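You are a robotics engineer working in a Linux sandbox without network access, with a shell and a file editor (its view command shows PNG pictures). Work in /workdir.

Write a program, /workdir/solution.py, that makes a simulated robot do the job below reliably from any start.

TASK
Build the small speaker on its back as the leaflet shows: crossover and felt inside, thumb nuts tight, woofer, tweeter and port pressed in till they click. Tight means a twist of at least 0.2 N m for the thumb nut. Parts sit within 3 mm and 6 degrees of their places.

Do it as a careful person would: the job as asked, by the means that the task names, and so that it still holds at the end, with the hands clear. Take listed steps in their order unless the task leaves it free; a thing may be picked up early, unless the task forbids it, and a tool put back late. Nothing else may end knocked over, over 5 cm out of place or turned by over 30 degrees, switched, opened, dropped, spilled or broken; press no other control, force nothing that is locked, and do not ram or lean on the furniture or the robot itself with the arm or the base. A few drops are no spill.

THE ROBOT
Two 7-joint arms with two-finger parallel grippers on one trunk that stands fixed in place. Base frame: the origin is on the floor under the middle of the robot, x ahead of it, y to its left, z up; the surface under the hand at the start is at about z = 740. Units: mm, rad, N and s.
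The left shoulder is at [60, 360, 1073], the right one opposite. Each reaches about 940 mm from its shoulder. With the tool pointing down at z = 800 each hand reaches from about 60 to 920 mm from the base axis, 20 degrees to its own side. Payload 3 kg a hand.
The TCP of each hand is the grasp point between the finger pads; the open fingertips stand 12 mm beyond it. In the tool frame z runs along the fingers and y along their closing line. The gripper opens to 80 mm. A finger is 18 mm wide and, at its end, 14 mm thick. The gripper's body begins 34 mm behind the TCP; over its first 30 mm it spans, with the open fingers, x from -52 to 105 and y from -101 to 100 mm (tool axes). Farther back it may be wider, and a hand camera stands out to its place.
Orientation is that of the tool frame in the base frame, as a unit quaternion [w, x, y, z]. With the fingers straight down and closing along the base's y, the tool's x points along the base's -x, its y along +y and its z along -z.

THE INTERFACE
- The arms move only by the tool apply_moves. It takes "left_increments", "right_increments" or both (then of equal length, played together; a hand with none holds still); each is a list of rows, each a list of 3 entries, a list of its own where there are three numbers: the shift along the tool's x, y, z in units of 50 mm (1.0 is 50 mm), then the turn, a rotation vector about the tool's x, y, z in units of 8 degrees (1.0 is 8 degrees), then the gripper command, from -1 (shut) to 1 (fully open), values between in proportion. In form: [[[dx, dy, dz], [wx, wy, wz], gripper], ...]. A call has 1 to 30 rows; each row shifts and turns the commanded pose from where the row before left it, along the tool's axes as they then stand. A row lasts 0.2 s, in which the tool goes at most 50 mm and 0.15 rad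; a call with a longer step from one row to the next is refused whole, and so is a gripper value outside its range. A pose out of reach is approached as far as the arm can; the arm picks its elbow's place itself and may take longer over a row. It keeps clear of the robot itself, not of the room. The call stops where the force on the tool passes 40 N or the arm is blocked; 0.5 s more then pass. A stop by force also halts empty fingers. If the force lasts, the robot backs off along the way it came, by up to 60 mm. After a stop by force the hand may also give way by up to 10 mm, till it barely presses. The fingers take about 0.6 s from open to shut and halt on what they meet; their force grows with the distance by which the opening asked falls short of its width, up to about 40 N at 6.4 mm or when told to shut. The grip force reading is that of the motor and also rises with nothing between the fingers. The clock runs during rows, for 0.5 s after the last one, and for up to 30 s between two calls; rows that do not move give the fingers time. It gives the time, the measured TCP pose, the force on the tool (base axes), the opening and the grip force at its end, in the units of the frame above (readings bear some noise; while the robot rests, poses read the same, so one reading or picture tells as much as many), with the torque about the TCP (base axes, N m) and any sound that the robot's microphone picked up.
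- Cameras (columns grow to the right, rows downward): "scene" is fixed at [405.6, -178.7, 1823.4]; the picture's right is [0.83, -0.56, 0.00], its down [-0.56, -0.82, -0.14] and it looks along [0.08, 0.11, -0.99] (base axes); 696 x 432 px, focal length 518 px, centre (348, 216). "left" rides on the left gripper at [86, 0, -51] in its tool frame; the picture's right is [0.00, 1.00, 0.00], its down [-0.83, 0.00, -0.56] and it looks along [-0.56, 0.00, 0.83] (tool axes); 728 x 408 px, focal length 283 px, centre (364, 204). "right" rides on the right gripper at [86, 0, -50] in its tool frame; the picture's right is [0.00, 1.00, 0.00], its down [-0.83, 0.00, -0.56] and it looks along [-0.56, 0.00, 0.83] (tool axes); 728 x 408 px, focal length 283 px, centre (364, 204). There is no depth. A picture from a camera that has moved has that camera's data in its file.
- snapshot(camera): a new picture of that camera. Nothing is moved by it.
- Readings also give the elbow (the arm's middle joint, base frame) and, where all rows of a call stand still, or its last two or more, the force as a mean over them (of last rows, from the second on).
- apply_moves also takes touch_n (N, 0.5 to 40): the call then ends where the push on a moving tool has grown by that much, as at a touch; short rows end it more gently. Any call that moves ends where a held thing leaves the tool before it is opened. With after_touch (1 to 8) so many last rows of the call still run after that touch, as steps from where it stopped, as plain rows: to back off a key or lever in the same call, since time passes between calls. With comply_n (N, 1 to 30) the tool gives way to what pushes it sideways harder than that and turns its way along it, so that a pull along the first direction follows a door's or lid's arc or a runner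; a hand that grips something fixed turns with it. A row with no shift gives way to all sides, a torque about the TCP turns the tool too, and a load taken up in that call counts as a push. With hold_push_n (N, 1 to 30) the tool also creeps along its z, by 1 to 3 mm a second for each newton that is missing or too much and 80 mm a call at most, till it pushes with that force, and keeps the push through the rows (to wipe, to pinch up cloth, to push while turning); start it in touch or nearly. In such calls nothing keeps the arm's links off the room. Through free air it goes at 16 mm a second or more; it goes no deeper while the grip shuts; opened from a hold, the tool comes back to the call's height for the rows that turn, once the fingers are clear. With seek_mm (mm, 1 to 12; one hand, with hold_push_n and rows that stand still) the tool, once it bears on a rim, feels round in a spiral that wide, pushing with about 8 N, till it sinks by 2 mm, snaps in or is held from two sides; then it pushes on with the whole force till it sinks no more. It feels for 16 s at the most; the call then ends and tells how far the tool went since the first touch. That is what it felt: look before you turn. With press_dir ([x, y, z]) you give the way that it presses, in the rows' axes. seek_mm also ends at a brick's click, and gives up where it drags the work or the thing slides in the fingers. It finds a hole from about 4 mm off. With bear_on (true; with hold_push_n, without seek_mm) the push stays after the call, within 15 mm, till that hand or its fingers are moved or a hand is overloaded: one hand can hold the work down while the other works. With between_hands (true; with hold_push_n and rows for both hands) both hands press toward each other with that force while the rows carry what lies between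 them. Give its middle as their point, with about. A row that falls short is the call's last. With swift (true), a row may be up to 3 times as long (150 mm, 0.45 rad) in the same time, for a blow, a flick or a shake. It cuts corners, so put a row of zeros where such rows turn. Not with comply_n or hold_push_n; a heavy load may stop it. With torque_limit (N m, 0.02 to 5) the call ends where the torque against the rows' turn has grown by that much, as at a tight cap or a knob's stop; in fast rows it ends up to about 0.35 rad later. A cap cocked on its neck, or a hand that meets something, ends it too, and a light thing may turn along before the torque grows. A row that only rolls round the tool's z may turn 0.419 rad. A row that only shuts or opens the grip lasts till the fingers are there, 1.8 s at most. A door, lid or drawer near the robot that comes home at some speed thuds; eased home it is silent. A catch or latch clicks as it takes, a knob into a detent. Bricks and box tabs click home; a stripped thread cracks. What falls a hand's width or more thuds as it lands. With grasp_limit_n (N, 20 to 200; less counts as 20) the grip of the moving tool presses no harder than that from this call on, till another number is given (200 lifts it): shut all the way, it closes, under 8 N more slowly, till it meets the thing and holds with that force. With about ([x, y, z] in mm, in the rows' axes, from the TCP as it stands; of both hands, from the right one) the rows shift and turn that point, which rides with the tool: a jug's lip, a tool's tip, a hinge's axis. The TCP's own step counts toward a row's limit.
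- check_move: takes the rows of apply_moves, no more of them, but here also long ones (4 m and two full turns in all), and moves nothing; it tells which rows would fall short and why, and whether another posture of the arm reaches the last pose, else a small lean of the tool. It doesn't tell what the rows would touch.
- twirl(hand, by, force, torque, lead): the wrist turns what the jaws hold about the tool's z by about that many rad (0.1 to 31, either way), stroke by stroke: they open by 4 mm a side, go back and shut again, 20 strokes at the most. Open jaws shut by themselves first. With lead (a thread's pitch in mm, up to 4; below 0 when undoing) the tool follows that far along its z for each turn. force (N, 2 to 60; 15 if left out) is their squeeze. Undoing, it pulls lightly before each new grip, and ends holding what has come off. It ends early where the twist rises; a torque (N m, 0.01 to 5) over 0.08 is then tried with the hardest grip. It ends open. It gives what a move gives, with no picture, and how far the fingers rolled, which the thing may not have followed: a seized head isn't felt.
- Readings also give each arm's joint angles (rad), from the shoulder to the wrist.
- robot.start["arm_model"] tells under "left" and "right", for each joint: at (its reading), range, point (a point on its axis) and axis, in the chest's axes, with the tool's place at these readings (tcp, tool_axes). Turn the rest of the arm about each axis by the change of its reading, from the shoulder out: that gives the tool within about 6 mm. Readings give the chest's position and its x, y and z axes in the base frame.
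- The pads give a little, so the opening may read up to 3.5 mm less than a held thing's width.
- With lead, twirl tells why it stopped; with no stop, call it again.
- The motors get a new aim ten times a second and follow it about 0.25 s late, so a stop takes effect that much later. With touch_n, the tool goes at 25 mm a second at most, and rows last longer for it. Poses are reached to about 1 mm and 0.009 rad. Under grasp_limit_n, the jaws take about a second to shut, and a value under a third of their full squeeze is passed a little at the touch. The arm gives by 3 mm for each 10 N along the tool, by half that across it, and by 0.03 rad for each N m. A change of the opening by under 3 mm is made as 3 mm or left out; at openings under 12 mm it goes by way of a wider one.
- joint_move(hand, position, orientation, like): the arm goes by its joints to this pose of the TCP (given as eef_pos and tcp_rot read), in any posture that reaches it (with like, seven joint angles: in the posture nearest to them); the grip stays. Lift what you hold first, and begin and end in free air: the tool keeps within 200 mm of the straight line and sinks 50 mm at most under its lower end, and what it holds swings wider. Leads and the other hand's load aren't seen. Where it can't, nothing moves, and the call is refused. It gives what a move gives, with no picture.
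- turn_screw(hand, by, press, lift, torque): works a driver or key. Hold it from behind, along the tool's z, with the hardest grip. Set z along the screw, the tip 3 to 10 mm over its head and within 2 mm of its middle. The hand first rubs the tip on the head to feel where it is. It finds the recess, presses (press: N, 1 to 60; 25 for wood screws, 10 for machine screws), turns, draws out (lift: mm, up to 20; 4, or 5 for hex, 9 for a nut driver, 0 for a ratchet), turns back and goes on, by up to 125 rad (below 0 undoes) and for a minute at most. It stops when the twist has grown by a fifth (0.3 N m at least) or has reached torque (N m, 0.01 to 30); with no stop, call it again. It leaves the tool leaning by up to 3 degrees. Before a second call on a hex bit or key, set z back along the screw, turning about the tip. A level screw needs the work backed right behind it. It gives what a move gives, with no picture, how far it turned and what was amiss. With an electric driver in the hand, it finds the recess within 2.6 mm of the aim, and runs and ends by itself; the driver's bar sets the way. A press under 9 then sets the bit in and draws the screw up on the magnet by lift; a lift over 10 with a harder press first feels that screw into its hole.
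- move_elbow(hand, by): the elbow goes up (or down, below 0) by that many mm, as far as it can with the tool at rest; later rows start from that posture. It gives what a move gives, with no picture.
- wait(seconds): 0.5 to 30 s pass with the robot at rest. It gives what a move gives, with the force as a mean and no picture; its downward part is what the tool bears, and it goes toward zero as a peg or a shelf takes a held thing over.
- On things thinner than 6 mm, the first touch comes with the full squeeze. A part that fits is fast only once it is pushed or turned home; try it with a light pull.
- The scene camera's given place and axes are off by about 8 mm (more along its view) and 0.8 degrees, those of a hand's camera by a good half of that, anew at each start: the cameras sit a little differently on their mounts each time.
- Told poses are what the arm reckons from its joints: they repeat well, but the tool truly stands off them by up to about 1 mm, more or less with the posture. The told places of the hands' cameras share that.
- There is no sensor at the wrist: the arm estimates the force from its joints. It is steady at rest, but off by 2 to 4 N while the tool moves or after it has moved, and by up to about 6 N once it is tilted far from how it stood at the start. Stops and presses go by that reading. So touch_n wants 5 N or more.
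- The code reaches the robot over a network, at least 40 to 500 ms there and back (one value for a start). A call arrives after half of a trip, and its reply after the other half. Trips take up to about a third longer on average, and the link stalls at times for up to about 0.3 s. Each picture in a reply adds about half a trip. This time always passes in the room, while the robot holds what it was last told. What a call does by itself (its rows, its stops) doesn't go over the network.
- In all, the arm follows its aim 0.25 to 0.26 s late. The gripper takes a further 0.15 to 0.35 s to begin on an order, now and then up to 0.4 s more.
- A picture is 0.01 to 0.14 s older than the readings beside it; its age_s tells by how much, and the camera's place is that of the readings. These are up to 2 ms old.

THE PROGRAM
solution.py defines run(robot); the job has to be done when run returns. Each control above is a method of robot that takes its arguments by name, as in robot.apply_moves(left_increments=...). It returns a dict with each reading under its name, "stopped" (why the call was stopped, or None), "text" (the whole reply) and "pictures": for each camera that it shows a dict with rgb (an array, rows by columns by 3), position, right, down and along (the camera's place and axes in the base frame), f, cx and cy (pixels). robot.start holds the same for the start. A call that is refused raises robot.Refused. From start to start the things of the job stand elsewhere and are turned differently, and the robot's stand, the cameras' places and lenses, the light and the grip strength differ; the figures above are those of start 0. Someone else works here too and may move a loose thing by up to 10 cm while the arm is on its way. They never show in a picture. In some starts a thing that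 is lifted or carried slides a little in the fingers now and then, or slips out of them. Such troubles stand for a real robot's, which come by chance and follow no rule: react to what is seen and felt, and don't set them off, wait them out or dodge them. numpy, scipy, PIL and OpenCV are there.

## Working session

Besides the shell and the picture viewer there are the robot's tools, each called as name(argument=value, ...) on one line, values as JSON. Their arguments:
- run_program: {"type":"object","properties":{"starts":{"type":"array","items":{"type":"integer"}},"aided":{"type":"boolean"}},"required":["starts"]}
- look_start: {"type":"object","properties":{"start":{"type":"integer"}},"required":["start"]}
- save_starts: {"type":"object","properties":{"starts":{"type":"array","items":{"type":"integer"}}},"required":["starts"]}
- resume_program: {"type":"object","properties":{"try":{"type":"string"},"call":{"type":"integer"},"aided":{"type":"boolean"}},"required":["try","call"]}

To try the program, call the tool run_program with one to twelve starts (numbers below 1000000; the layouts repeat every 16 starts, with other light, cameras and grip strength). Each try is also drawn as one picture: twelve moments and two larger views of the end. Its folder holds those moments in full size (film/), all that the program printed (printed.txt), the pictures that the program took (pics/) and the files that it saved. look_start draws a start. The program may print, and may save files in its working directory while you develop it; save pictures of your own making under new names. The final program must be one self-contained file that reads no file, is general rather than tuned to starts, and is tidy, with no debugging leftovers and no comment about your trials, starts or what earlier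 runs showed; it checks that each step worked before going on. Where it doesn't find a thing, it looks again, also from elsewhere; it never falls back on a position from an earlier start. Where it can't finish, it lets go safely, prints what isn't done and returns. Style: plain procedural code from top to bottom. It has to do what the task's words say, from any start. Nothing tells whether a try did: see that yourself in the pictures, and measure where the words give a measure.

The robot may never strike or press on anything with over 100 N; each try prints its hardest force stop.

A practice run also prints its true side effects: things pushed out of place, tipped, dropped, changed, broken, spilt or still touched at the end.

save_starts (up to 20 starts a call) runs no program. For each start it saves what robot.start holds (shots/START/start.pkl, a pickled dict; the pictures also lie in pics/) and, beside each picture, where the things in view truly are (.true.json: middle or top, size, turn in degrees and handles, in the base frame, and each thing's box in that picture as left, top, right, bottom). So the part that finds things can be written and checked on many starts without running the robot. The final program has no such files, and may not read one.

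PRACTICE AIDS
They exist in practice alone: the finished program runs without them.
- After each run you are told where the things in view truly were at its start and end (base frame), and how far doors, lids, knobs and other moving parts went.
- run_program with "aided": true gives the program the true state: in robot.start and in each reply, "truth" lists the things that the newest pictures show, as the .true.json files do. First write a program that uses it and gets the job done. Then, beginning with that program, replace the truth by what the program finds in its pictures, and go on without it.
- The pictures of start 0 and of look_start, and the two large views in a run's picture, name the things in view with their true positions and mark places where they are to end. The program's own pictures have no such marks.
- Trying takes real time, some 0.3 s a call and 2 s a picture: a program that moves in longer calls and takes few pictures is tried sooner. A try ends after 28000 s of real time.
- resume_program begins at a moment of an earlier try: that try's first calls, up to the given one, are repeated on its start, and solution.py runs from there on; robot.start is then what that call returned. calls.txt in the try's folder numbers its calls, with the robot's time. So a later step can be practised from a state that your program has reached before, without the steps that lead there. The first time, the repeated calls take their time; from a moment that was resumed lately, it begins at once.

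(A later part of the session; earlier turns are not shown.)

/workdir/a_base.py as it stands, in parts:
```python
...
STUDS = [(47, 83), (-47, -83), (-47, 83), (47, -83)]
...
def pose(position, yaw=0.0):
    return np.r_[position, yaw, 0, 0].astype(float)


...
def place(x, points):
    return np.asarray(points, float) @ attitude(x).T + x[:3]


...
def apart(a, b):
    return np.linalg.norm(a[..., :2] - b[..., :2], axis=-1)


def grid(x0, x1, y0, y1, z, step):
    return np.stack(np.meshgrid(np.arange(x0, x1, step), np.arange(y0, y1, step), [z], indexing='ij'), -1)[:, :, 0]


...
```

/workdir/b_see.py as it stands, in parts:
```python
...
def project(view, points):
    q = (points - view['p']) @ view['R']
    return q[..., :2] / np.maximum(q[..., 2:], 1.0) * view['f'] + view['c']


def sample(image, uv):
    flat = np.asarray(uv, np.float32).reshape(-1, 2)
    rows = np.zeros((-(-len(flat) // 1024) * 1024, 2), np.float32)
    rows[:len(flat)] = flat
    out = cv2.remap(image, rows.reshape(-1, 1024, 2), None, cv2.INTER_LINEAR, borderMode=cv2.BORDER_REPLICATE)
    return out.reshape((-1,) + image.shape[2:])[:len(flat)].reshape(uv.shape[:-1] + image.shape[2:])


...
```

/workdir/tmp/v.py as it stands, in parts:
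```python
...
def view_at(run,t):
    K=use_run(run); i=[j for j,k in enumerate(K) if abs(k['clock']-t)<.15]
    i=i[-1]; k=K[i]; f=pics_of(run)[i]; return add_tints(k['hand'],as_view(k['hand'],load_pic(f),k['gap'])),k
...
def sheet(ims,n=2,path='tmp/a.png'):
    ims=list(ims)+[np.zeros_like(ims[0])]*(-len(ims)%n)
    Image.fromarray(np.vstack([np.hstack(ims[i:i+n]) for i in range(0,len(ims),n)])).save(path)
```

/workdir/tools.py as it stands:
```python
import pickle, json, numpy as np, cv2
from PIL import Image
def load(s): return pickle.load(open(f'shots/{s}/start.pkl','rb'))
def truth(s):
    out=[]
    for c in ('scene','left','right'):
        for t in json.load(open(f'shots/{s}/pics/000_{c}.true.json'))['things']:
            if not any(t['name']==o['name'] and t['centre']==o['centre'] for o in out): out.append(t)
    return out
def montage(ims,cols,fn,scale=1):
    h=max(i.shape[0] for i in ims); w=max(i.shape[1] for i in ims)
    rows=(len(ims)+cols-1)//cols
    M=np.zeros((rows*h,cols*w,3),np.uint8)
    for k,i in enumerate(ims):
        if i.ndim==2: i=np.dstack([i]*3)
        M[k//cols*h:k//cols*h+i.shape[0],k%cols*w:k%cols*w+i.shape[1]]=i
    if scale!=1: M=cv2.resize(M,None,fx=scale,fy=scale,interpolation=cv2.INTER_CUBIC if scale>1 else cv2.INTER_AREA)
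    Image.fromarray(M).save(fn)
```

```bash
cd /workdir && sed -n 300,600p d_work.py; cat z_dev.py
```

```text
def over_seat(seat):
    """The right hand's pose that puts the part in hand on a seat."""
    thing, grasp = STATE['held']['thing'], STATE['held']['grasp']
    x, twist = on_speaker(seat), grasp[3] - thing['x'][3]
    if thing['name'] == 'nut':
        yaws = [stroke_ends(x)[0] - twist]
    elif thing['name'] in PERIOD:
        yaws = x[3] + np.arange(-1440, 1441, PERIOD[thing['name']])
    else:
        yaws = x[3] - twist + np.arange(-630, 631, 180)
    return handiest('right', [carried(grasp, thing['x'], pose(x[:3], yaw)) for yaw in yaws])


def bring(name, seat):
    """Fetches a part and holds it just over the speaker, above its seat; returns the hand's height for the seat."""
    fetch(name)
    q = over_seat(seat)
    need(strain('right', q) < 60, 'the speaker is out of reach')
    hover('right', q)
    descend('right', q[2] + 112 - seat[2])
    view = look_in_hand()
    locate_speaker(view)
    if name == 'nut':
        expected = on_speaker((*seat[:2], 87))
        stud, match = fit('stud', [view], expected)
        note('stud', stud - expected, '%.2f' % match)  #dev
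        if match > 0.35:
            speaker()['x'] = carried(speaker()['x'], expected, stud)
    q = over_seat(seat)
    move('right', at_height(q, AT['right'][2]))
    return q[2]


def set_in(z, slack):
    """Lowers the part in hand to height z, feeling for the way in if it lands on a rim."""
    down = lower('right', z - 4, slack + 4, touch=6)
    note('set in', z, measured('right')[2] - z, reading('right', 'force'))  #dev
    if not down and holding():
        stay('right', 3, hold_push_n=8, seek_mm=4)
        AT['right'] = measured('right')
        note('  seek', AT['right'], AT['right'][2] - z, STATE['reply']['stopped'])  #dev
    need(holding() and measured('right')[2] < z + slack, 'the part did not go into its place')


def count_as_fitted(thing):
    FITTED.append(thing['name'])
    THINGS[:] = without(thing, THINGS)
    if thing['name'] == 'baffle':
        speaker()['name'] = 'speaker'


def is_at(name, x, within):
    seat = on_speaker(SEATS[name])
    return apart(x, seat) < within and abs(x[2] - seat[2]) < 3 and tilt(x) < 5 and abs(wrap(x[3] - seat[3], PERIOD[name])) < 5


def confirm(name):
    """Looks whether the crossover or the felt, which was felt to be down, is still in its place."""
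    view = view_speaker()
    x = find(name, view, on_speaker(SEATS[name]), least=0.8)
    note('CONFIRM', name, None if x is None else x - on_speaker(SEATS[name]), off_truth(name, on_speaker(SEATS[name])))  #dev
    need(x is not None and is_at(name, x, within=5), f'the {name} is not in its place')
    count_as_fitted(named(name)[0])


def fit_crossover():
    if 'crossover' not in FITTED:
        set_in(bring('crossover', SEATS['crossover']), slack=3.5)
        let_go('right', 40)
        confirm('crossover')


def felt_is_down():
    """Feels for the felt's top with the fingertips: on the ribs round its pocket it stands higher."""
    return lower('right', TABLE + 46, slack=6, touch=5) and measured('right')[2] > TABLE + 48


def fit_felt():
    """The fingers can only open while their thick part is over the rim, so the felt sinks the last bit by itself."""
    if 'felt' not in FITTED:
        bring('felt', SEATS['felt'])
        descend('right', TABLE + 62)
        grip('right', 59)
        need(grip('right', 24) < 30, 'the felt clings to the fingers')
        need(felt_is_down(), 'the felt is not down in its pocket')
        note('felt top', measured('right'))  #dev
        let_go('right', 24)
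        confirm('felt')


def fit_baffle():
    """The baffle only sinks to the cabinet's rim when all four studs have come through it."""
    if 'baffle' not in FITTED:
        set_in(bring('baffle', SEATS['baffle']), slack=2.5)
        count_as_fitted(STATE['held']['thing'])
        let_go('right', 78)
        view_speaker()


def tighten(stud, low):
    """Turns on in small steps, at most to the yaw low. The nut is tight when its flats force the fingers apart
    or the whole speaker turns along: either takes about twice the twist that is asked for."""
    grip('right', 0)
    view, widths, swivels = look('right'), [], []
    while AT['right'][3] > low + 4:
        need(not roll('right', AT['right'][3] - 5, 5), 'the hand could not roll')
        TURNED[stud] += 5
        before, view = view, look('right')
        widths.append(reading('right', 'grip_width'))
        swivels.append(swivel(before, view, speaker()['x'], stud))
        note('  tighten', TURNED[stud], 'T %.2f swivel %.1f' % (reading('right', 'wrist_torque')[2], swivels[-1]), 'w', widths[-1], nut_truth())  #dev
        if widths[-1] - min(widths) > 0.65 or swivels[-1] >= 2.5 or sum(swivels[-2:]) >= 3.5:
            pivot = on_speaker((*stud, 0))
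            speaker()['x'] = carried(speaker()['x'], pivot, pivot - [0, 0, 0, sum(swivels[-2:]), 0, 0])
            return True
    return False


def screw_down(stud):
    """Runs a nut down its six turns of thread stroke by stroke, and tightens it."""
    high, low = stroke_ends(on_speaker((*stud, 0)))
    GAP['right'] = 36
    hover('right', pose(on_speaker((*stud, 150))[:3], high))
    descend('right', TABLE + 145)
    view = look('right')
    locate_speaker(view)
    nut = find('nut', view, on_speaker((*stud, 93 - min(TURNED[stud] / 360, 6))), within=6, least=0.7)
    if nut is None and not TURNED[stud]:
        del TURNED[stud]
        FITTED.remove('nut')
    need(nut is not None, 'the nut is not on its stud')
    centre = pose([*nut[:2], TABLE + 88 + GRIPS['nut'][0]], high)
    move('right', at_height(centre, AT['right'][2]))
    descend('right', centre[2])
    note('screw', centre, high, low, nut_truth())  #dev
    limit = max(TURNED[stud], THREAD) + 540
    while True:
        need(grip('right', 19) > GRIPS['nut'][3] - 3, 'the fingers missed the nut')
        if TURNED[stud] < THREAD - 1:
            stopped = roll('right', max(low, high - THREAD + TURNED[stud]), 24)
            TURNED[stud] += high - AT['right'][3]
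            need(not stopped, f'the hand could not roll: {stopped}')
        note('stroke', int(TURNED[stud]), reading('right', 'wrist_torque'), reading('right', 'force'), reading('right', 'grip_width'), nut_truth())  #dev
        if TURNED[stud] >= THREAD - 1 and AT['right'][3] > low + 20 and tighten(stud, low):
            return let_go('right', 36)
        grip('right', 36)
        need(not roll('right', high, 24), 'the hand could not roll back')
        need(TURNED[stud] < limit, 'the nut does not seat')


def fit_nut(stud):
    if stud not in TURNED:
        set_in(bring('nut', (*stud, 93)), slack=3)
        count_as_fitted(STATE['held']['thing'])
        TURNED[stud] = 0
        let_go('right', 36)
    screw_down(stud)


def fit_driver(name):
    """Sets the port, woofer or tweeter in its hole and pushes harder and harder until it clicks."""
    z = bring(name, SEATS[name])
    STATE['clicked'] = False
    set_in(z, slack=8)
    for push in (22, 30, 30):
        if not STATE['clicked']:
            stay('right', 8, hold_push_n=push)
            AT['right'] = measured('right')
            note('press', push, AT['right'], reading('right', 'force'), extra())  #dev
    need(STATE['clicked'], f'the {name} did not click')
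    count_as_fitted(STATE['held']['thing'])
    let_go('right', GRIPS[name][2])


# ---------------------------------------------------------------- after a trouble

def free_hands():
    """Sets down whatever is held, opens the fingers and takes both hands up."""
    held = STATE['held']
    if held:
        stay(held['hand'], 3)
        if holding():
            put_down()
        else:
            held['thing']['x'] = pose([*AT[held['hand']][:2], TABLE])
    STATE['held'] = None
    for hand in SHOULDER:
        if AT[hand][2] < 880 and GAP[hand] < reading(hand, 'grip_width') > 4:
            grip(hand, min(80, reading(hand, 'grip_width') + 12))
        rise(hand)


def drag_felt(x):
    """Drags the felt, which can't be gripped inside the cabinet, toward its pocket; returns whether it sank in."""
    seat = on_speaker(SEATS['felt'])
    twist = np.clip(wrap(seat[3] - x[3], 180), -30, 30)
    q = handiest('right', [pose(place(x, (0, 0, 26)) + [0, 0, 12], seat[3] + half - twist / 2) for half in range(-630, 631, 180)])
    GAP['right'] = 14
    hover('right', q)
    descend('right', q[2] + 8)
    lower('right', q[2] - 5, slack=10, touch=5)
    pull = (seat - x)[:2] + 7 * unit((seat - x)[:2])
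    go('right', AT['right'] + pose([*pull, 0], twist), step=2, hold_push_n=5)
    AT['right'] = measured('right')
    move('right', AT['right'] + pose([0, 0, 6]))
    down = felt_is_down()
    rise('right')
    view_speaker()
    return down


def put_right(thing):
    """Deals with a part that may have fallen: it stays if it is in its place, else it is stood upright on the table."""
    name = thing['name']
    for _ in range(7):
        examine(thing)
        x = thing['x']
        for stud in STUDS if name == 'nut' else []:
            if stud not in TURNED and apart(x, on_speaker((*stud, 0))) < 4 and x[2] > TABLE + 80:
                TURNED[stud] = 0
                return count_as_fitted(thing)
        if name in ('crossover', 'baffle') and is_at(name, x, within=2.7):
            return count_as_fitted(thing)
        if name == 'baffle' or tilt(x) == 0 and x[2] == TABLE:
            thing['doubt'] = False
            return
        if name != 'felt' or not in_cabinet(x) or x[2] > TABLE + 36:
            relocate(thing)
        elif drag_felt(x):
            return confirm(name)
    need(False, f'the {name} could not be stood upright')


def take_bearings():
    """Finds out how things stand, and gets them ready for the next step."""
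    free_hands()
    survey()
    if not any(t['doubt'] for t in named('baffle')):
        view_speaker()
    for thing in named('baffle') + small_parts():
        if thing['doubt']:
            put_right(thing)
    if 'baffle' not in FITTED:
        place_cabinet()


# ---------------------------------------------------------------- the job

def attempt(title, step, *details):
    """Does a step; after any trouble it takes its bearings and tries again."""
    for number in range(1, 11):
        if number > DEV['tries']: break  #dev
        STATE['try'] = number
        try:
            if number > 1 or not THINGS:
                take_bearings()
            note('STEP', title)  #dev
            step(*details)
            return True
        except (RuntimeError, STATE['robot'].Refused) as trouble:
            print(f'{title}: {trouble}')
            note('TROUBLE', title, trouble)  #dev
    return False


def run(robot):
    for memory in STATE, AT, GAP, MOUNT, TONE, THINGS, FITTED, TURNED:
        memory.clear()
    STATE.update(robot=robot, reply=robot.start, held=None, clicked=False)
    for hand in SHOULDER:
        AT[hand], GAP[hand] = measured(hand), 80
    steps = [('crossover', fit_crossover), ('felt', fit_felt), ('baffle', fit_baffle)]
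    steps += [(f'thumb nut {i + 1}', fit_nut, stud) for i, stud in enumerate(STUDS)]
    steps += [(name, fit_driver, name) for name in ('port', 'woofer', 'tweeter')]
    steps = dev_steps(steps)  #dev
    while steps and attempt(*steps[0]):
        steps.pop(0)
    try:
        free_hands()
        for hand in SHOULDER:
            park(hand)
    except (RuntimeError, robot.Refused) as trouble:
        print(f'Clearing the hands: {trouble}')
    print('Not done: ' + ', '.join(step[0] for step in steps) if steps else 'The speaker is built.')
    dump()  #dev


DEBUG = []
DEV = dict(true=[], keep=[], elbow=0, tries=10)
TNAME={'speaker cabinet':'cabinet','crossover board':'crossover','felt block':'felt','baffle board':'baffle','woofer':'woofer','tweeter':'tweeter','port tube':'port','thumb nut':'nut','leaflet':'leaflet'}
def note(*a): print('%6.1f' % STATE['reply']['clock'], *a, file=open('log.txt', 'a'))
def extra(): return [l for l in STATE['reply']['text'].split('\n') if not l.startswith(('left_', 'right_', 'chest', 'clock', 'truth', 'right joints', 'left joints'))]
def trace(hand, n, options):
    r = STATE['reply']
    print('%6.1f' % r['clock'], hand, n, options, measured(hand), 'F', r[hand + '_force'], 'T', r[hand + '_wrist_torque'], 'w', r[hand + '_grip_width'], r[hand + '_finger_force'], 'elb', r[hand + '_elbow'], r[hand + '_joint angles'], r['stopped'], extra(), file=open('trace.txt', 'a'))
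    DEV['elbow'] = min(DEV['elbow'], r['right_elbow'][1])
    if r['right_elbow'][1] < -400: note('   ELBOW', r['right_elbow'], measured('right'))
    watch(r)
    if any(w in l for l in extra() for w in ('heard', 'leant', 'left the', 'out of reach', 'blocked')): note('   EXTRA', hand, extra())
def keep(hand, reply):
    watch(reply)
    for t in reply.get('truth') or []:
        if t['name'] in TNAME:
            n = TNAME[t['name']]; x = pose([*t['centre'][:2], t['foot_top_z'][0]], t['yaw'])
            if n == 'cabinet': x[:3] = place(x, np.array([0, -6., 0]))
            DEV['true'] = [o for o in DEV['true'] if not (o[0] == n and (n != 'nut' or apart(o[1], x) < 20))] + [(n, x, t['tilt'], np.array(t['centre'], float))]
    DEV['keep'].append(dict(hand=hand, clock=STATE['reply']['clock'], at=AT[hand].copy(), gap=reading(hand, 'grip_width'), truth=reply.get('truth'), fitted=list(FITTED), things=[dict(t) for t in THINGS]))
    note('   pic', len(DEV['keep']) - 1, hand, AT[hand])
    dump()
def off_truth(name, x):
    c = [o for o in DEV['true'] if o[0] == name]
    if not c: return ''
    o = min(c, key=lambda o: np.linalg.norm(o[1][:3] - x[:3])); h = max(s[6] for s in SOLIDS[name]) / 2; d = (x - o[1])[:4]; d[3] = wrap(d[3], PERIOD.get(name, 1e-3))
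    if name != 'cabinet': d[:3] = place(x, (0, 0, h)) - o[3]
    return f'{d} tilt {o[2]}'
def report(): return ''
def dump():
    pickle.dump(dict(keep=DEV['keep'], mount=MOUNT, tone=TONE), open('keep.pkl', 'wb'))
def dev_steps(steps): return steps

def nut_truth():
    T = STATE['reply'].get('truth') or []; p = measured('right')
    n = [t for t in T if t['name'] == 'thumb nut' and apart(np.array(t['centre']), p) < 20]; b = [t for t in T if t['name'] == 'baffle board']
    if not n or not b: return ''
    return 'nut %s foot %s | baffle %s yaw %s | rel %s' % (np.array(n[0]['centre'][:2]) - p[:2], n[0]['foot_top_z'][0], b[0]['centre'][:2], b[0]['yaw'], wrap(n[0]['yaw'] - b[0]['yaw']))

def watch(r):
    last = DEV.setdefault('last', {}); held = STATE.get('held')
    seen = []
    for t in r.get('truth') or []:
        c = np.array(t['centre'], float); n = t['name']
        same = [k for k in last if k[0] == n and k not in seen]
        k = min(same, key=lambda k: np.linalg.norm(last[k][0] - c)) if same else None
        if k is not None and np.linalg.norm(last[k][0] - c) > 12 and len(same) + sum(s[0] == n for s in seen) < {'thumb nut': 4, 'leaflet': 2, 'control knob': 9, 'short glass valve': 9, 'transformer module': 9, 'metal valve': 9, 'tall glass valve': 9}.get(n, 1): k = None
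        if k is None: k = (n, sum(kk[0] == n for kk in last)); last[k] = (c, t['yaw'], t.get('tilt', 0))
        seen.append(k)
        near = [h for h in SHOULDER if np.linalg.norm(measured(h)[:3] - c) < 50]
        if held and TNAME.get(n) == held['thing']['name'] and near:
            q = measured(held['hand']); rel = np.r_[(c - q[:3]) @ axes(q), wrap(t['yaw'] - q[3]), t.get('tilt', 0)]
            if 'rel' in held and (np.linalg.norm(rel[:3] - held['rel'][:3]) > 1.9 or abs(wrap(rel[3] - held['rel'][3])) > 2 or abs(rel[4] - held['rel'][4]) > 2):
                note('   SLID', n, rel - held['rel'], 'tilt', rel[4], 'at', q); held['rel'] = rel
            held.setdefault('rel', rel)
        elif (np.linalg.norm(last[k][0] - c) > 6 or abs(t.get('tilt', 0) - last[k][2]) > 5) and not near:
            note('   MOVED', n, last[k][0], '->', c, 'yaw', last[k][1], t['yaw'], 'tilt', t.get('tilt'), 'hands', measured('left')[:3], measured('right')[:3])
        last[k] = (c, t['yaw'], t.get('tilt', 0))
```

```bash
cd /workdir && cat b_see.py; cat tmp/nuts.py; cat tmp/nuts2.py
```

```text
# ---------------------------------------------------------------- cameras

def project(view, points):
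    q = (points - view['p']) @ view['R']
    return q[..., :2] / np.maximum(q[..., 2:], 1.0) * view['f'] + view['c']


def sample(image, uv):
    flat = np.asarray(uv, np.float32).reshape(-1, 2)
    rows = np.zeros((-(-len(flat) // 1024) * 1024, 2), np.float32)
    rows[:len(flat)] = flat
    out = cv2.remap(image, rows.reshape(-1, 1024, 2), None, cv2.INTER_LINEAR, borderMode=cv2.BORDER_REPLICATE)
    return out.reshape((-1,) + image.shape[2:])[:len(flat)].reshape(uv.shape[:-1] + image.shape[2:])


def smoothed(pictures):
    """The mean of some pictures, and for each pixel the faintest step that is more than grain or shading."""
    image = cv2.GaussianBlur(np.mean([p['rgb'] for p in pictures], 0, np.float32), (0, 0), 0.8)
    grain = np.percentile(np.linalg.norm(np.diff(image[::4], axis=1), axis=2), 30)
    light = cv2.blur(image.mean(2), (5, 5))
    return dict(image=image, faint=3.75 * grain + 0.03 * (light - light.min()) + 0.1)


def edge_normals(view, points, tangents):
    uv = project(view, points)
    along = unit(project(view, points + 0.1 * tangents) - uv)
    return uv, along, along[..., ::-1] * [-1, 1]


def nearest_edges(view, points, tangents, span):
    """The strongest edge within span pixels across each model point: its place, normal and weight."""
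    uv, along, across = edge_normals(view, points, tangents)
    s = np.arange(-span - 1, span + 1.01, 0.25)
    line = uv[:, None] + across[:, None] * s[:, None]
    profile = sum(sample(view['image'], line + k * along[:, None]) for k in range(-2, 3)) / 5
    slope = np.linalg.norm(profile[:, 6:] - profile[:, :-6], axis=2)
    i = slope[:, 1:-1].argmax(1) + 1
    a, b, c = (slope[np.arange(len(uv)), i + k] for k in (-1, 0, 1))
    offset = s[i + 3] + np.clip((a - c) / np.minimum(a - 2 * b + c, -1e-6), -1, 1) / 8
    strength = b / sample(view['faint'], uv)
    return uv + across * offset[:, None], across, ((b >= a) & (b >= c) & (strength > 1)) * np.minimum(strength / 3.5, 1)


def mounted(hand, mount, picture):
    """A hand camera in its tool's frame."""
    skew = turn(mount[3:])
    return dict(p=skew @ (CAM_AT[hand] + mount[:3]), R=skew @ CAM_AXES, f=picture['f'],
                c=np.array([picture['cx'], picture['cy']]) - 0.5)


def calibrate(hand, pictures):
    """Finds how the camera sits on its mount from the edges of the wide open fingertips."""
    mean = smoothed(pictures)
    sides = [((8.13, 2, 10.4), (8.13, 8.5, 10.4), 6), ((8.13, 9.45, 10.4), (8.13, 9.56, -5.35), 9),
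             ((8.13, 7.95, -5.35), (-8.13, 7.9, -5.35), 8), ((-8.13, 8, -5.35), (-8.13, 2, -5.35), 6)]
    points = np.vstack([a + np.outer(np.linspace(0.15, 0.85, n), np.subtract(b, a)) for a, b, n in sides]) + [0.6, 40, -0.5]
    tangents = np.vstack([[np.subtract(b, a) / 10] * n for a, b, n in sides])
    points, tangents = np.vstack([points, points * [1, -1, 1]]), np.vstack([tangents, tangents * [-1, 1, -1]])
    view = mounted(hand, np.zeros(6), pictures[0])
    light = np.log(cv2.GaussianBlur(mean['image'].mean(2), (0, 0), 1) + 10)
    slope = np.dstack([cv2.Sobel(light, -1, 1, 0), cv2.Sobel(light, -1, 0, 1)])
    steps = np.arange(-15, 15.1, 0.75)
    shifts = np.stack(np.meshgrid(steps, steps, steps), -1).reshape(-1, 1, 3)
    contrast = (sample(slope, project(view, points - shifts)) * edge_normals(view, points, tangents)[2]).sum(2)
    mount = np.r_[shifts[np.clip(contrast, -1, 1).mean(1).argmin(), 0], 0, 0, 0]
    for span in (3, 2, 1.5):
        uv, across, weight = nearest_edges(dict(mounted(hand, mount, pictures[0]), **mean), points, tangents, span)
        mount = least_squares(
            lambda m: np.r_[((project(mounted(hand, m, pictures[0]), points) - uv) * across).sum(1) * weight, m[3:] * 1.5],
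            mount, loss='cauchy', f_scale=0.5).x
    MOUNT[hand] = mount


def hide(view, points):
    """Marks the part of the picture that these points enclose as not to be used."""
    points = points[(points - view['p']) @ view['R'][:, 2] > 5]
    if len(points):
        cv2.fillConvexPoly(view['open'], cv2.convexHull(project(view, points).round().astype(np.int32)), 0)


def masked(views, things):
    """Copies of the views with these things marked as not to be used."""
    views = [dict(view, open=view['open'].copy()) for view in views]
    for view in views:
        for thing in things:
            hide(view, corners(thing['name'], thing['x']))
    return views


def as_view(hand, picture, gap):
    """A picture with its camera's true place, the tool's pose, and the fingers masked out."""
    told = Rot.from_matrix(np.array([picture['right'], picture['down'], picture['along']]).T).as_matrix()
    tool = told @ CAM_AXES.T
    tcp = np.array(picture['position']) - tool @ CAM_AT[hand]
    view = dict(mounted(hand, MOUNT[hand], picture), tcp=tcp, tool=tool, **smoothed([picture]))
    view['open'] = np.pad(np.ones(np.subtract(view['image'].shape[:2], 8), np.float32), 4)
    for side in (1, -1):
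        for section in (((-1, 12), (16, 12), (16, -7), (-1, -7)), ((6, -5), (18, -5), (30, -28), (17, -28))):
            hide(view, np.array([[x, side * (gap / 2 + y), z] for x in (-12, 12) for y, z in section]))
    view.update(p=tcp + tool @ view['p'], R=tool @ view['R'])
    return view


def log_colours(image, black):
    return np.log(np.maximum(image - black, 0) + 8).astype(np.float32)


def learn_tone(hand, views):
    black = 0.85 * np.percentile([v['image'][::2, ::2] for v in views], 0.2, axis=(0, 1, 2))
    top = grid(350, 800, -430, 150, TABLE, 10)
    seen = np.vstack([sample(v['image'], project(v, top))[sample(v['open'], project(v, top)) > 0.99] for v in views])
    seen = log_colours(seen, black)
    TONE[hand] = black, np.median(seen - seen[:, 1:2], 0) + np.median(seen[:, 1])


def add_tints(hand, view):
    """Adds a map for each tint, judged against the colour of the table."""
    colour = log_colours(view['image'], TONE[hand][0]) - TONE[hand][1]
    r, b, light = colour[..., 0] - colour[..., 1], colour[..., 2] - colour[..., 1], colour.mean(2)
    view.update(yellow=ramp(-b - np.maximum(r, 0), 0.2, 0.35) * ramp(r, -0.3, -0.15),
                red=ramp(r, 0.45, 0.65),
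                green=ramp(-r - b, 0.15, 0.4) * ramp(-r, 0.3, 0.5),
                grey=ramp(b - r, 0.25, 0.4) * ramp(light, 0.15, -0.1) * ramp(r, -0.6, -0.45),
                white=ramp(b - r, 0.13, 0.23) * ramp(light, -0.4, -0.1) * ramp(b - r, 0.55, 0.45),
                brown=ramp(r + 0.55 * b, 0.05, 0.13) * ramp(r, 0.65, 0.45))
    return view


def snap(hand):
    reply = STATE['robot'].snapshot(camera=hand)
    keep(hand, reply)  #dev
    return reply['pictures'][hand]


def look(hand):
    return add_tints(hand, as_view(hand, snap(hand), reading(hand, 'grip_width')))


# ---------------------------------------------------------------- finding things

def evidence(views, tint, points):
    """How much of a tint the views show at these points."""
    total = sum(sample(np.dstack([v[tint] * v['open'], v['open']]), project(v, points)) for v in views)
    return total[..., 0] / (total[..., 1] + 0.05)


def search(name, views, area, foot, yaws, step=2.0):
    """The pose in the area (x0, x1, y0, y1) at which the colours match the thing best, and a score near 1 for a match."""
    size = max(np.hypot(abs(s[0]) + s[2], abs(s[1]) + s[3]) + s[4] + far for _, _, s, _, far, _ in LOOKS[name])
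    n = int(size / step) + 1
    border = n * step
    field = grid(area[0] - border, area[1] + border, area[2] - border, area[3] + border, foot, step)
    patch = grid(-border, border + 0.1, -border, border + 0.1, 0, step)
    maps = {(tint, z): evidence(views, tint, field + [0, 0, z]) for tint, z in {layer[:2] for layer in LOOKS[name]}}
    best = (None, -np.inf)
    for yaw in yaws:
        local, kernels = patch @ turn([0, 0, yaw]), dict.fromkeys(maps, 0)
        for tint, z, shape, near, far, weight in LOOKS[name]:
            d = outside(shape, local)
            band = ramp(d, near - step / 2, near + step / 2) * ramp(d, far + step / 2, far - step / 2)
            kernels[tint, z] = kernels[tint, z] + weight * band / band.sum()
        score = sum(cv2.matchTemplate(maps[k], kernels[k].astype(np.float32), cv2.TM_CCORR) for k in maps)
        if score.max() > best[1]:
            i, j = np.unravel_index(score.argmax(), score.shape)
            best = pose(field[i + n, j + n], yaw), score.max()
    return best


def around(x, within):
    return x[0] - within, x[0] + within + 0.1, x[1] - within, x[1] + within + 0.1


def round_outline(name, x, view):
    """Points on the rims and flanks of a round part that face a view, in the part's frame, and their tangents."""
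    profile = np.array(PROFILES[name])
    eye = (view['p'] - x[:3]) @ attitude(x)
    points, normals = map(np.vstack, zip(*[contour(disc(r), z) for r, z in profile]))
    wall = np.vstack([np.linspace(a, b, int(max(b[1] - a[1], 0) / 2) + 2)[1:-1] for a, b in zip(profile, profile[1:])])
    flank = wall @ [unit(np.cross([0, 0, 1], eye)), [0, 0, 1]]
    points = np.vstack([points, flank, flank * [-1, -1, 1]])
    tangents = np.vstack([np.cross([0, 0, 1], normals), np.tile([0, 0, 1], (2 * len(wall), 1))])
    section = np.vstack([profile, profile[::-1] * [-1, 1]]) * 5 + [0, 10]
    solid = cv2.erode(cv2.fillPoly(np.zeros((250, 250), np.float32), [np.int32(section)], 1), np.ones((5, 5)))
    sight = points[:, None] + unit(eye - points)[:, None] * np.arange(1, 60.0)[:, None]
    shows = sample(solid, np.dstack([np.hypot(sight[..., 0], sight[..., 1]), sight[..., 2]]) * 5 + [0, 10]).max(1) < 0.5
    return points[shows], tangents[shows]


def outline(name, x, view):
    """Points on a thing's edges that face a view, in the thing's frame, and their tangents."""
    if name not in EDGES:
        return round_outline(name, x, view)
    edges = EDGES[name]
    if name == 'cabinet' and 'crossover' in FITTED:
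        edges = WIRED_EDGES
    elif name == 'felt' and in_cabinet(x):
        edges = SUNK_FELT_EDGES
    eye = (view['p'] - x[:3]) @ attitude(x)
    found = []
    for shape, z, side in edges:
        points, normals = contour(shape, z)
        ray = unit(eye - points)
        shows = side * (ray * normals).sum(1) >= 0
        sight = points[:, None] + ray[:, None] * np.arange(2, 110, 2.0)[:, None]
        for s in SOLIDS[name] if name != 'baffle' else []:
            shows &= ~((outside(s[:5], sight) < -0.8) & (sight[..., 2] > s[5] + 0.8) & (sight[..., 2] < s[6] - 0.8)).any(1)
        found.append(np.c_[points, np.cross([0, 0, 1], normals)][shows])
    return np.hsplit(np.vstack(found), 2)


def visible_outline(name, x, view):
    """The part of the outline that lies in the picture and isn't masked."""
    points, tangents = outline(name, x, view)
    shows = sample(view['open'], project(view, place(x, points))) > 0.99
    return points[shows], tangents[shows]


def fit(name, views, guess, spans=(5, 3, 2), loose=False):
    """Refines a thing's pose on its edges, with loose also its height and lean; returns it and the share of edges that match."""
    x = np.array(guess, float)
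    free = np.eye(6)[[True, True, loose, name in PERIOD, loose, loose]]
    for span in spans:
        seen = []
        for view in views:
            points, tangents = visible_outline(name, x, view)
            if len(points) >= 12:
                seen.append((view, points, *nearest_edges(view, place(x, points), tangents @ attitude(x).T, span)))
        if not seen:
            return x, 0.0
        weight = np.hstack([edges[-1] for edges in seen])

        def miss(y):
            return np.hstack([((project(view, place(y, points)) - uv) * across).sum(1) for view, points, uv, across, _ in seen])

        x = x + least_squares(lambda d: np.r_[miss(x + d @ free) * weight, d * 0.1], np.zeros(len(free)), loss='cauchy', f_scale=span / 4).x @ free
    return x, np.mean((abs(miss(x)) < 1.2) & (weight > 0.3))


def find(name, view, guess, within=24, least=0.5):
    """The pose of a thing that should be about at guess, or None if its edges and colours score under least.
    The less clear its colours are, the better its edges have to match elsewhere to show that it has moved."""
    yaws = guess[3] + np.arange(-30, 31, 3) if name in PERIOD else [guess[3]]
    rough, score = search(name, [view], around(guess, within), guess[2], yaws)
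    nearby = [guess + pose(turn([0, 0, guess[3] + a]) @ [7, 0, 0]) for a in range(0, 360, 45) if name in PERIOD]
    fits = [fit(name, [view], start, (8, 5, 3, 2)) for start in (guess, np.r_[rough[:4], guess[4:]], *nearby)]
    support = np.array([match * len(visible_outline(name, x, view)[0]) for x, match in fits])
    support[1:] *= min(0.86, 0.3 + score)
    x, match = fits[support.argmax()]
    note('find', name, x[:4], 'from guess', (x - guess)[:4], 'score %.2f match %.2f' % (score, match), 'err', off_truth(name, x))  #dev
    return x if match > 0.33 and match + score / 2 > least and apart(x, guess) < within - 2 else None


def flat_pose(name, views, guess):
    """The pose of a flat part that may lie at any height and somewhat aslant."""
    yaws = np.arange(0, PERIOD[name], 6)
    levels = [search(name, views, around(guess, 45), foot, yaws, 3) for foot in np.arange(TABLE, TABLE + 101, 11)]
    starts = [x + [0, 0, 0, 0, *lean] for x, _ in sorted(levels, key=lambda level: -level[1])[:3]
              for lean in ((0, 0), (13, 0), (-13, 0), (0, 13), (0, -13))]
    return max((fit(name, views, x, (10, 6, 3, 2), loose=True) for x in starts), key=lambda result: result[1])[0]


def edge_directions(view, centre):
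    """For the pixels round a centre, cosine and sine of twice the angle across their edge, near 1 in size on a clear one."""
    colour = np.log(view['image'] + 15)
    u, v = cv2.Sobel(colour, -1, 1, 0) / 8, cv2.Sobel(colour, -1, 0, 1) / 8
    strongest = cv2.dilate((u * u + v * v).sum(2), np.ones((3, 3))) + 0.001
    field = np.dstack([(u * u - v * v).sum(2), 2 * (u * v).sum(2)]) * (view['open'] / strongest)[..., None]
    return sample(field, centre + np.dstack(np.meshgrid(np.arange(-140, 141), np.arange(-140, 141))))


def round_pose(name, views, guess):
    """The pose of a round part that may lie any way up, by trying its outline in many attitudes, or None."""
    middle = np.array([0, 0, SOLIDS[name][0][6] / 2])
    shifts = np.stack([grid(-40, 41, -40, 41, z, 1.5) for z in range(-21, 22, 3)]).reshape(-1, 3)
    centres = [project(view, guess[:3] + middle).round() for view in views]
    fields = [edge_directions(view, centre) for view, centre in zip(views, centres)]
    results = []
    for tip, handicap in (0, 0), (35, 0.04), (LYING[name], 0), (135, 0.04), (180, 0):
        options = []
        for a in np.radians(range(0, 360, 12) if tip % 180 else [0]):
            x = np.r_[guess[:3], 0, tip * np.cos(a), tip * np.sin(a)]
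            x[:3] += np.r_[(guess[:3] - place(x, middle))[:2], guess[2] - corners(name, x)[:, 2].min()]
            lowest = guess[2] + shifts[:, 2] - TABLE
            score = -10 * (lowest < -4) - 0.03 * (lowest > 4) - handicap
            for view, field, centre in zip(views, fields, centres):
                points, tangents = round_outline(name, x, view)
                uv, _, across = edge_normals(view, place(x, points), tangents @ attitude(x).T)
                column, row = np.round(uv - project(view, place(x, middle)) + 70).astype(int).clip(0, 140).T
                template = np.zeros((141, 141, 2), np.float32)
                np.add.at(template, (row, column), np.c_[across[:, 0] ** 2 - across[:, 1] ** 2, 2 * across[:, 0] * across[:, 1]])
                match = cv2.dilate(cv2.matchTemplate(field, template, cv2.TM_CCORR), np.ones((5, 5))) - 0.3 * len(uv)
                score = score + sample(match, project(view, place(x, middle) + shifts) - centre + 70) / (25 * middle[2])
            options.append((score.max(), x + pose(shifts[score.argmax()])))
        score, x = max(options, key=lambda option: option[0])
        x, match = fit(name, views, x, (4, 3, 2), loose=True)
        results.append((score + match, x))
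    DEBUG[:] = results  #dev
    score, x = max(results, key=lambda result: result[0])
    return x if score > 0.45 else None


def swivel(before, after, x, stud):
    """How far the speaker at x has turned clockwise about a stud between two views."""
    pivot = pose(place(x, (*stud, 87)))
    points = place(x, grid(-66, 66, -102, 102, 87, 1.5).reshape(-1, 3))
    points = points[abs(apart(points, pivot) - 70) < 40] - pivot[:3]

    def seen(view, angle):
        uv = project(view, place(pose(pivot[:3], -angle), points))
        return np.where(sample(view['open'], uv) > 0.99, np.log(sample(view['image'], uv).mean(1) + 10), np.nan)

    angles = np.arange(-4, 10, 0.5)
    changes = seen(before, 0) - np.array([seen(after, angle) for angle in angles])
    return angles[np.nanmean(abs(changes - np.nanmedian(changes, 1, keepdims=True)), 1).argmin()]


import re,sys,glob,numpy as np
for run in sorted(glob.glob(sys.argv[1])):
    out=[];cur=[]
    for l in list(open(run+'/log.txt'))+['0 STEP']:
        m=re.search(r'tighten (\S+) T (\S+) swivel (\S+) w (\S+) .*foot (\S+) .* rel (\S+)',l)
        if m: cur.append([float(v) for v in m.groups()])
        if 'STEP' in l and cur:
            A=np.array(cur); cur=[]
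            out.append('%d n%d T%.2f>%.2f sw%.1f dw%.1f z%.0f'%(A[-1,0],len(A),A[0,1],A[:,1].max(),A[-2:,2].sum(),np.ptp(A[:,3]),A[-1,4]))
    print(run[-3:],' | '.join(out))
import re,sys,glob,numpy as np
np.set_printoptions(precision=2,suppress=True,linewidth=250)
for run in sorted(glob.glob(sys.argv[1])):
    cur=[];k=0
    for l in list(open(run+'/log.txt'))+['0 STEP']:
        m=re.search(r'tighten (\S+) T (\S+) swivel (\S+) w (\S+) .*foot (\S+) .* yaw (\S+) . rel (\S+)',l)
        if m: cur.append([float(v) for v in m.groups()])
        if 'STEP' in l and cur:
            A=np.array(cur); cur=[]; k+=1
            if sys.argv[2]=='all' or str(k) in sys.argv[2]:
                rel=-np.unwrap(A[:,6],period=360); rel-=rel[0]
                print(run[-3:],k,'\n T',(A[-16:,1]*100).astype(int),'\n rel',rel[-16:].astype(int),'\n w',A[-16:,3],'\n yaw',(A[-16:,5]-A[0,5]).astype(int))
```

```bash
cd /workdir && ls runs | tail -20; grep -n "tighten" runs/037_start124/log.txt | sed -n 14,24p | cut -c1-200; cat tmp/v.py
```

```text
035_start42
035_start50
035_start54
036_start112
036_start113
036_start115
036_start116
036_start117
036_start119
036_start121
036_start124
036_start125
036_start126
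037_start114
037_start118
037_start120
037_start122
037_start123
037_start124
037_start127
140: 352.4   tighten 2185.0 T 0.40 swivel 0.0 w 22.4 nut [-0.2  0.3] foot 827.0 | baffle [662.0, -126.0] yaw -90.0 | rel -36.0
142: 353.7   tighten 2190.0 T 0.46 swivel 0.0 w 22.4 nut [-0.1  0.3] foot 827.0 | baffle [662.0, -125.0] yaw -90.0 | rel -40.0
144: 355.0   tighten 2195.0 T 0.30 swivel 1.0 w 22.4 nut [0.  0.3] foot 827.0 | baffle [663.0, -124.0] yaw -91.0 | rel -44.0
146: 356.3   tighten 2200.0 T 0.51 swivel 1.5 w 22.4 nut [-0.6 -0.3] foot 827.0 | baffle [665.0, -121.0] yaw -94.0 | rel -45.0
149: 357.5   tighten 2205.0 T 0.27 swivel 3.5 w 22.8 nut [-1.  -0.3] foot 827.0 | baffle [667.0, -116.0] yaw -97.0 | rel -46.0
192: 514.0   tighten 2120.0 T 0.01 swivel 0.5 w 22.4 nut [ 0.2 -0.3] foot 827.0 | baffle [668.0, -115.0] yaw -96.0 | rel -57.0
194: 515.3   tighten 2125.0 T 0.03 swivel 0.0 w 22.4 nut [ 0.2 -0.4] foot 827.0 | baffle [668.0, -115.0] yaw -96.0 | rel -62.0
196: 517.4   tighten 2130.0 T 0.00 swivel 0.5 w 22.4 nut [ 0.3 -0.3] foot 827.0 | baffle [668.0, -116.0] yaw -96.0 | rel -67.0
198: 518.7   tighten 2135.0 T -0.03 swivel 3.0 w 22.4 nut [ 0.3 -0.2] foot 827.0 | baffle [667.0, -116.0] yaw -96.0 | rel -72.0
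234: 665.7   tighten 2120.0 T 0.03 swivel 0.5 w 22.4 nut [ 0.4 -0.1] foot 827.0 | baffle [667.0, -116.0] yaw -97.0 | rel 79.0
236: 667.0   tighten 2125.0 T 0.03 swivel 0.0 w 22.4 nut [ 0.4 -0.1] foot 827.0 | baffle [667.0, -116.0] yaw -97.0 | rel 75.0
exec(open('lib.py').read())
import sys
def view_at(run,t):
    K=use_run(run); i=[j for j,k in enumerate(K) if abs(k['clock']-t)<.15]
    i=i[-1]; k=K[i]; f=pics_of(run)[i]; return add_tints(k['hand'],as_view(k['hand'],load_pic(f),k['gap'])),k
def truths(k,*names): return [(NAME[t['name']],tpose(t)) for t in k['truth'] or [] if NAME.get(t['name']) in names]
def sheet(ims,n=2,path='tmp/a.png'):
    ims=list(ims)+[np.zeros_like(ims[0])]*(-len(ims)%n)
    Image.fromarray(np.vstack([np.hstack(ims[i:i+n]) for i in range(0,len(ims),n)])).save(path)
```

```bash
cd /workdir && python tmp/nuts.py 'runs/03[67]*'
```

```text
112 2205 n18 T0.04>0.30 sw0.0 dw1.0 z827 | 2205 n18 T-0.13>0.51 sw1.0 dw1.0 z827 | 2205 n18 T0.00>0.53 sw0.0 dw1.0 z827 | 2210 n19 T-0.20>0.38 sw0.5 dw1.3 z827
113 2200 n17 T0.04>0.35 sw4.0 dw0.0 z827 | 2180 n13 T-0.06>0.40 sw3.0 dw0.0 z827 | 2215 n20 T0.06>0.52 sw0.5 dw1.2 z827 | 2195 n16 T0.14>0.59 sw7.0 dw0.4 z827
115 2210 n19 T0.23>0.58 sw3.0 dw0.0 z827 | 2205 n18 T0.02>0.58 sw0.0 dw1.0 z827 | 2205 n18 T0.17>0.78 sw3.5 dw0.5 z827 | 2195 n16 T0.03>0.45 sw0.5 dw1.1 z827
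116 2190 n15 T-0.04>0.36 sw3.5 dw0.2 z827 | 2215 n20 T-0.04>0.63 sw3.5 dw0.4 z827 | 2200 n17 T0.02>0.54 sw6.5 dw0.4 z827 | 2225 n22 T0.09>0.55 sw1.5 dw1.1 z827
117 2205 n18 T-0.03>0.42 sw4.5 dw0.4 z827 | 2195 n16 T0.04>0.56 sw2.5 dw0.8 z827 | 2200 n17 T0.10>0.49 sw4.0 dw0.2 z827 | 2190 n15 T0.05>0.39 sw0.5 dw0.8 z827
119 2195 n16 T0.08>0.32 sw5.0 dw0.0 z827 | 2200 n17 T-0.12>0.46 sw3.0 dw0.3 z827 | 2215 n20 T-0.10>0.37 sw0.5 dw1.2 z827 | 2205 n18 T0.14>0.64 sw0.0 dw1.2 z827
121 2325 n42 T-0.23>0.39 sw0.0 dw0.7 z827 | 2190 n15 T-0.14>0.42 sw4.0 dw0.7 z827 | 2215 n20 T-0.11>0.75 sw1.0 dw1.5 z827 | 2215 n20 T-0.02>0.44 sw1.0 dw1.5 z827
124 2225 n22 T0.01>0.22 sw0.0 dw0.7 z827 | 2205 n18 T0.02>0.43 sw4.0 dw0.4 z827 | 2220 n21 T0.20>0.43 sw6.5 dw0.0 z827 | 2205 n18 T-0.02>0.49 sw0.0 dw0.7 z827
125 2205 n18 T-0.18>0.33 sw3.5 dw0.0 z827 | 2215 n20 T-0.17>0.22 sw4.5 dw0.0 z827 | 2220 n21 T-0.14>0.23 sw5.5 dw0.0 z827 | 2210 n19 T-0.07>0.32 sw4.5 dw0.4 z827
126 2200 n17 T-0.05>0.34 sw3.5 dw0.4 z827 | 2205 n18 T0.01>0.61 sw3.0 dw0.4 z827 | 2205 n18 T-0.11>0.43 sw2.0 dw1.1 z827 | 2225 n22 T0.07>0.43 sw1.0 dw1.1 z827
114 2205 n18 T-0.07>0.51 sw0.0 dw1.0 z827 | 2215 n20 T-0.09>0.41 sw0.0 dw1.3 z827 | 2205 n18 T0.09>0.46 sw0.0 dw1.0 z827 | 2220 n21 T0.04>0.54 sw0.0 dw1.0 z827
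118 2190 n15 T0.13>0.54 sw1.5 dw0.7 z827 | 2220 n21 T-0.05>0.44 sw0.0 dw0.7 z827 | 2225 n22 T0.00>0.55 sw0.0 dw0.9 z827 | 2190 n15 T0.05>0.53 sw0.0 dw0.7 z827
120 2215 n20 T0.05>0.35 sw1.0 dw0.8 z827 | 2220 n21 T-0.03>0.47 sw0.5 dw1.0 z827 | 2205 n18 T-0.18>0.44 sw0.5 dw1.2 z827 | 2215 n20 T-0.08>0.71 sw0.0 dw0.8 z827
122 2220 n21 T-0.05>0.39 sw6.0 dw0.0 z827 | 2205 n18 T-0.20>0.38 sw4.0 dw0.0 z827 | 2185 n14 T-0.07>0.26 sw5.0 dw0.0 z827 | 2215 n20 T0.02>0.48 sw1.5 dw1.2 z827
123 2190 n15 T0.00>0.74 sw1.0 dw0.9 z827 | 2190 n15 T0.01>0.55 sw1.0 dw1.1 z827 | 2205 n18 T0.17>0.57 sw0.5 dw0.9 z827 | 2185 n14 T0.07>0.47 sw0.0 dw0.7 z827
124 2205 n18 T-0.06>0.51 sw5.0 dw0.4 z827 | 2135 n4 T0.01>0.03 sw3.5 dw0.0 z827 | 2215 n20 T0.03>0.36 sw6.0 dw0.0 z827 | 2220 n21 T0.10>0.53 sw0.0 dw1.0 z827
127 2205 n18 T-0.07>0.53 sw1.0 dw0.9 z827 | 2205 n18 T0.04>0.38 sw0.5 dw1.2 z827 | 2230 n23 T0.20>0.59 sw1.0 dw1.2 z827 | 2225 n22 T-0.03>0.53 sw0.0 dw1.2 z827
```

```bash
cd /workdir && cat lib.py | head -40; cat > tmp/sw1.py <<'EOF'
exec(open('tmp/v.py').read())
run='runs/037_start124'
V=[view_at(run,t) for t in (515.3,517.4,518.7)]
k=V[-1][1]
x=[t for t in k['things'] if t['name']=='speaker'][0]['x']
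stud=STUDS[1]
def curve(before,after):
    pivot = pose(place(x, (*stud, 87)))
    points = place(x, grid(-66, 66, -102, 102, 87, 1.5).reshape(-1, 3))
    points = points[abs(apart(points, pivot) - 70) < 40] - pivot[:3]
    def seen(view, angle):
        uv = project(view, place(pose(pivot[:3], -angle), points))
        return np.where(sample(view['open'], uv) > 0.99, np.log(sample(view['image'], uv).mean(1) + 10), np.nan)
    angles = np.arange(-4, 10, 0.5)
    changes = seen(before, 0) - np.array([seen(after, angle) for angle in angles])
    print(np.isfinite(changes).sum(1)[8])
    return np.nanmean(abs(changes - np.nanmedian(changes, 1, keepdims=True)), 1)*1000
print(np.arange(-4,10,.5))
print(curve(V[0][0],V[1][0])); print(curve(V[1][0],V[2][0])); print(curve(V[0][0],V[2][0]))
sheet([np.clip(v[0]['image'],0,255).astype(np.uint8) for v in V],2)
EOF
python tmp/sw1.py
```

```text
import os; os.environ['OMP_NUM_THREADS']='1'
import glob
for f in ('a_base','b_see','c_plan','d_work','z_dev'):
    if os.path.exists(f'/workdir/{f}.py'): exec(compile(open(f'/workdir/{f}.py').read(),f,'exec'))
from tools import montage
from PIL import Image
np.set_printoptions(precision=2, suppress=True, linewidth=170)
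NAME={'speaker cabinet':'cabinet','crossover board':'crossover','felt block':'felt','baffle board':'baffle','woofer':'woofer','tweeter':'tweeter','port tube':'port','thumb nut':'nut'}
def tpose(t):
    x=pose([*t['centre'][:2],t['foot_top_z'][0]],t['yaw'])
    if t['name']=='speaker cabinet': x[:3]=place(x,np.array([0,-6.,0]))
    return x
def get(s):
    run=glob.glob(f'runs/00[789]_start{s}')[0]
    K=pickle.load(open(run+'/keep.pkl','rb'));TT=K[-1]['truth'];K=[k for k in K[:-1] if k['hand']!='scene']
    for h in ('left','right'): MOUNT[h]=np.load(f'tmp/cal{s}{h}.npy')
    for k in K: k['cam']=as_view(k['hand'],k['pic'],80)
    for h in ('left','right'): learn_tone(h,[k['cam'] for k in K if k['hand']==h and k['name']=='survey'])
    for k in K: add_tints(k['hand'],k['cam'])
    return K,[(NAME[t['name']],tpose(t)) for t in TT if t['name'] in NAME],TT
COL=dict(yellow=(255,220,0),red=(255,0,0),green=(0,255,0),grey=(60,90,255),white=(255,255,255),brown=(150,80,30))
def paint(c): return np.clip(sum(c[k][...,None]*np.array(v) for k,v in COL.items()),0,255).astype(np.uint8)
def note(*a): pass
def off_truth(*a): return None
import json
def load_pic(path):
    p=json.load(open(path.replace('.png','.json'))); p['rgb']=np.array(Image.open(path).convert('RGB')); return p
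def use_run(run):
    D=pickle.load(open(run+'/keep.pkl','rb')); MOUNT.update(D['mount']); TONE.update(D['tone']); return D['keep']
def pics_of(run): return sorted([f for f in glob.glob(run+'/pics/*.png') if not os.path.basename(f).startswith('000')],key=lambda f:int(os.path.basename(f).split('_')[0]))
def overlay(view,items,scale=1):
    im=cv2.resize(np.clip(view['image'],0,255).astype(np.uint8),None,fx=scale,fy=scale,interpolation=cv2.INTER_CUBIC)
    for name,x in items:
        for u in project(view,place(x,outline(name,x,view)[0])): cv2.circle(im,tuple(((u+.5)*scale).astype(int)),1,(255,0,255),-1)
    return im
[-4.  -3.5 -3.  -2.5 -2.  -1.5 -1.  -0.5  0.   0.5  1.   1.5  2.   2.5  3.   3.5  4.   4.5  5.   5.5  6.   6.5  7.   7.5  8.   8.5  9.   9.5]
2921
[73.5  69.82 65.87 62.99 58.52 55.23 52.97 48.81 45.95 44.51 46.4  48.59 50.02 52.33 54.07 56.24 57.45 59.74 62.24 65.29 68.18 71.17 74.7  76.98 80.41 82.67 85.73 88.36]
2754
[66.26 63.67 60.11 57.94 55.16 52.99 50.06 45.43 41.47 40.76 41.87 41.08 40.02 38.32 37.97 38.   38.43 39.78 40.87 44.05 46.05 48.82 51.94 55.27 59.3  63.4  66.99 71.03]
2601
[95.73 92.85 88.61 86.08 83.29 81.25 79.71 76.97 75.54 73.   72.46 72.31 71.22 69.65 69.16 69.19 69.17 69.37 69.51 71.9  72.37 74.66 77.41 78.44 80.91 82.83 83.27 85.03]
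```

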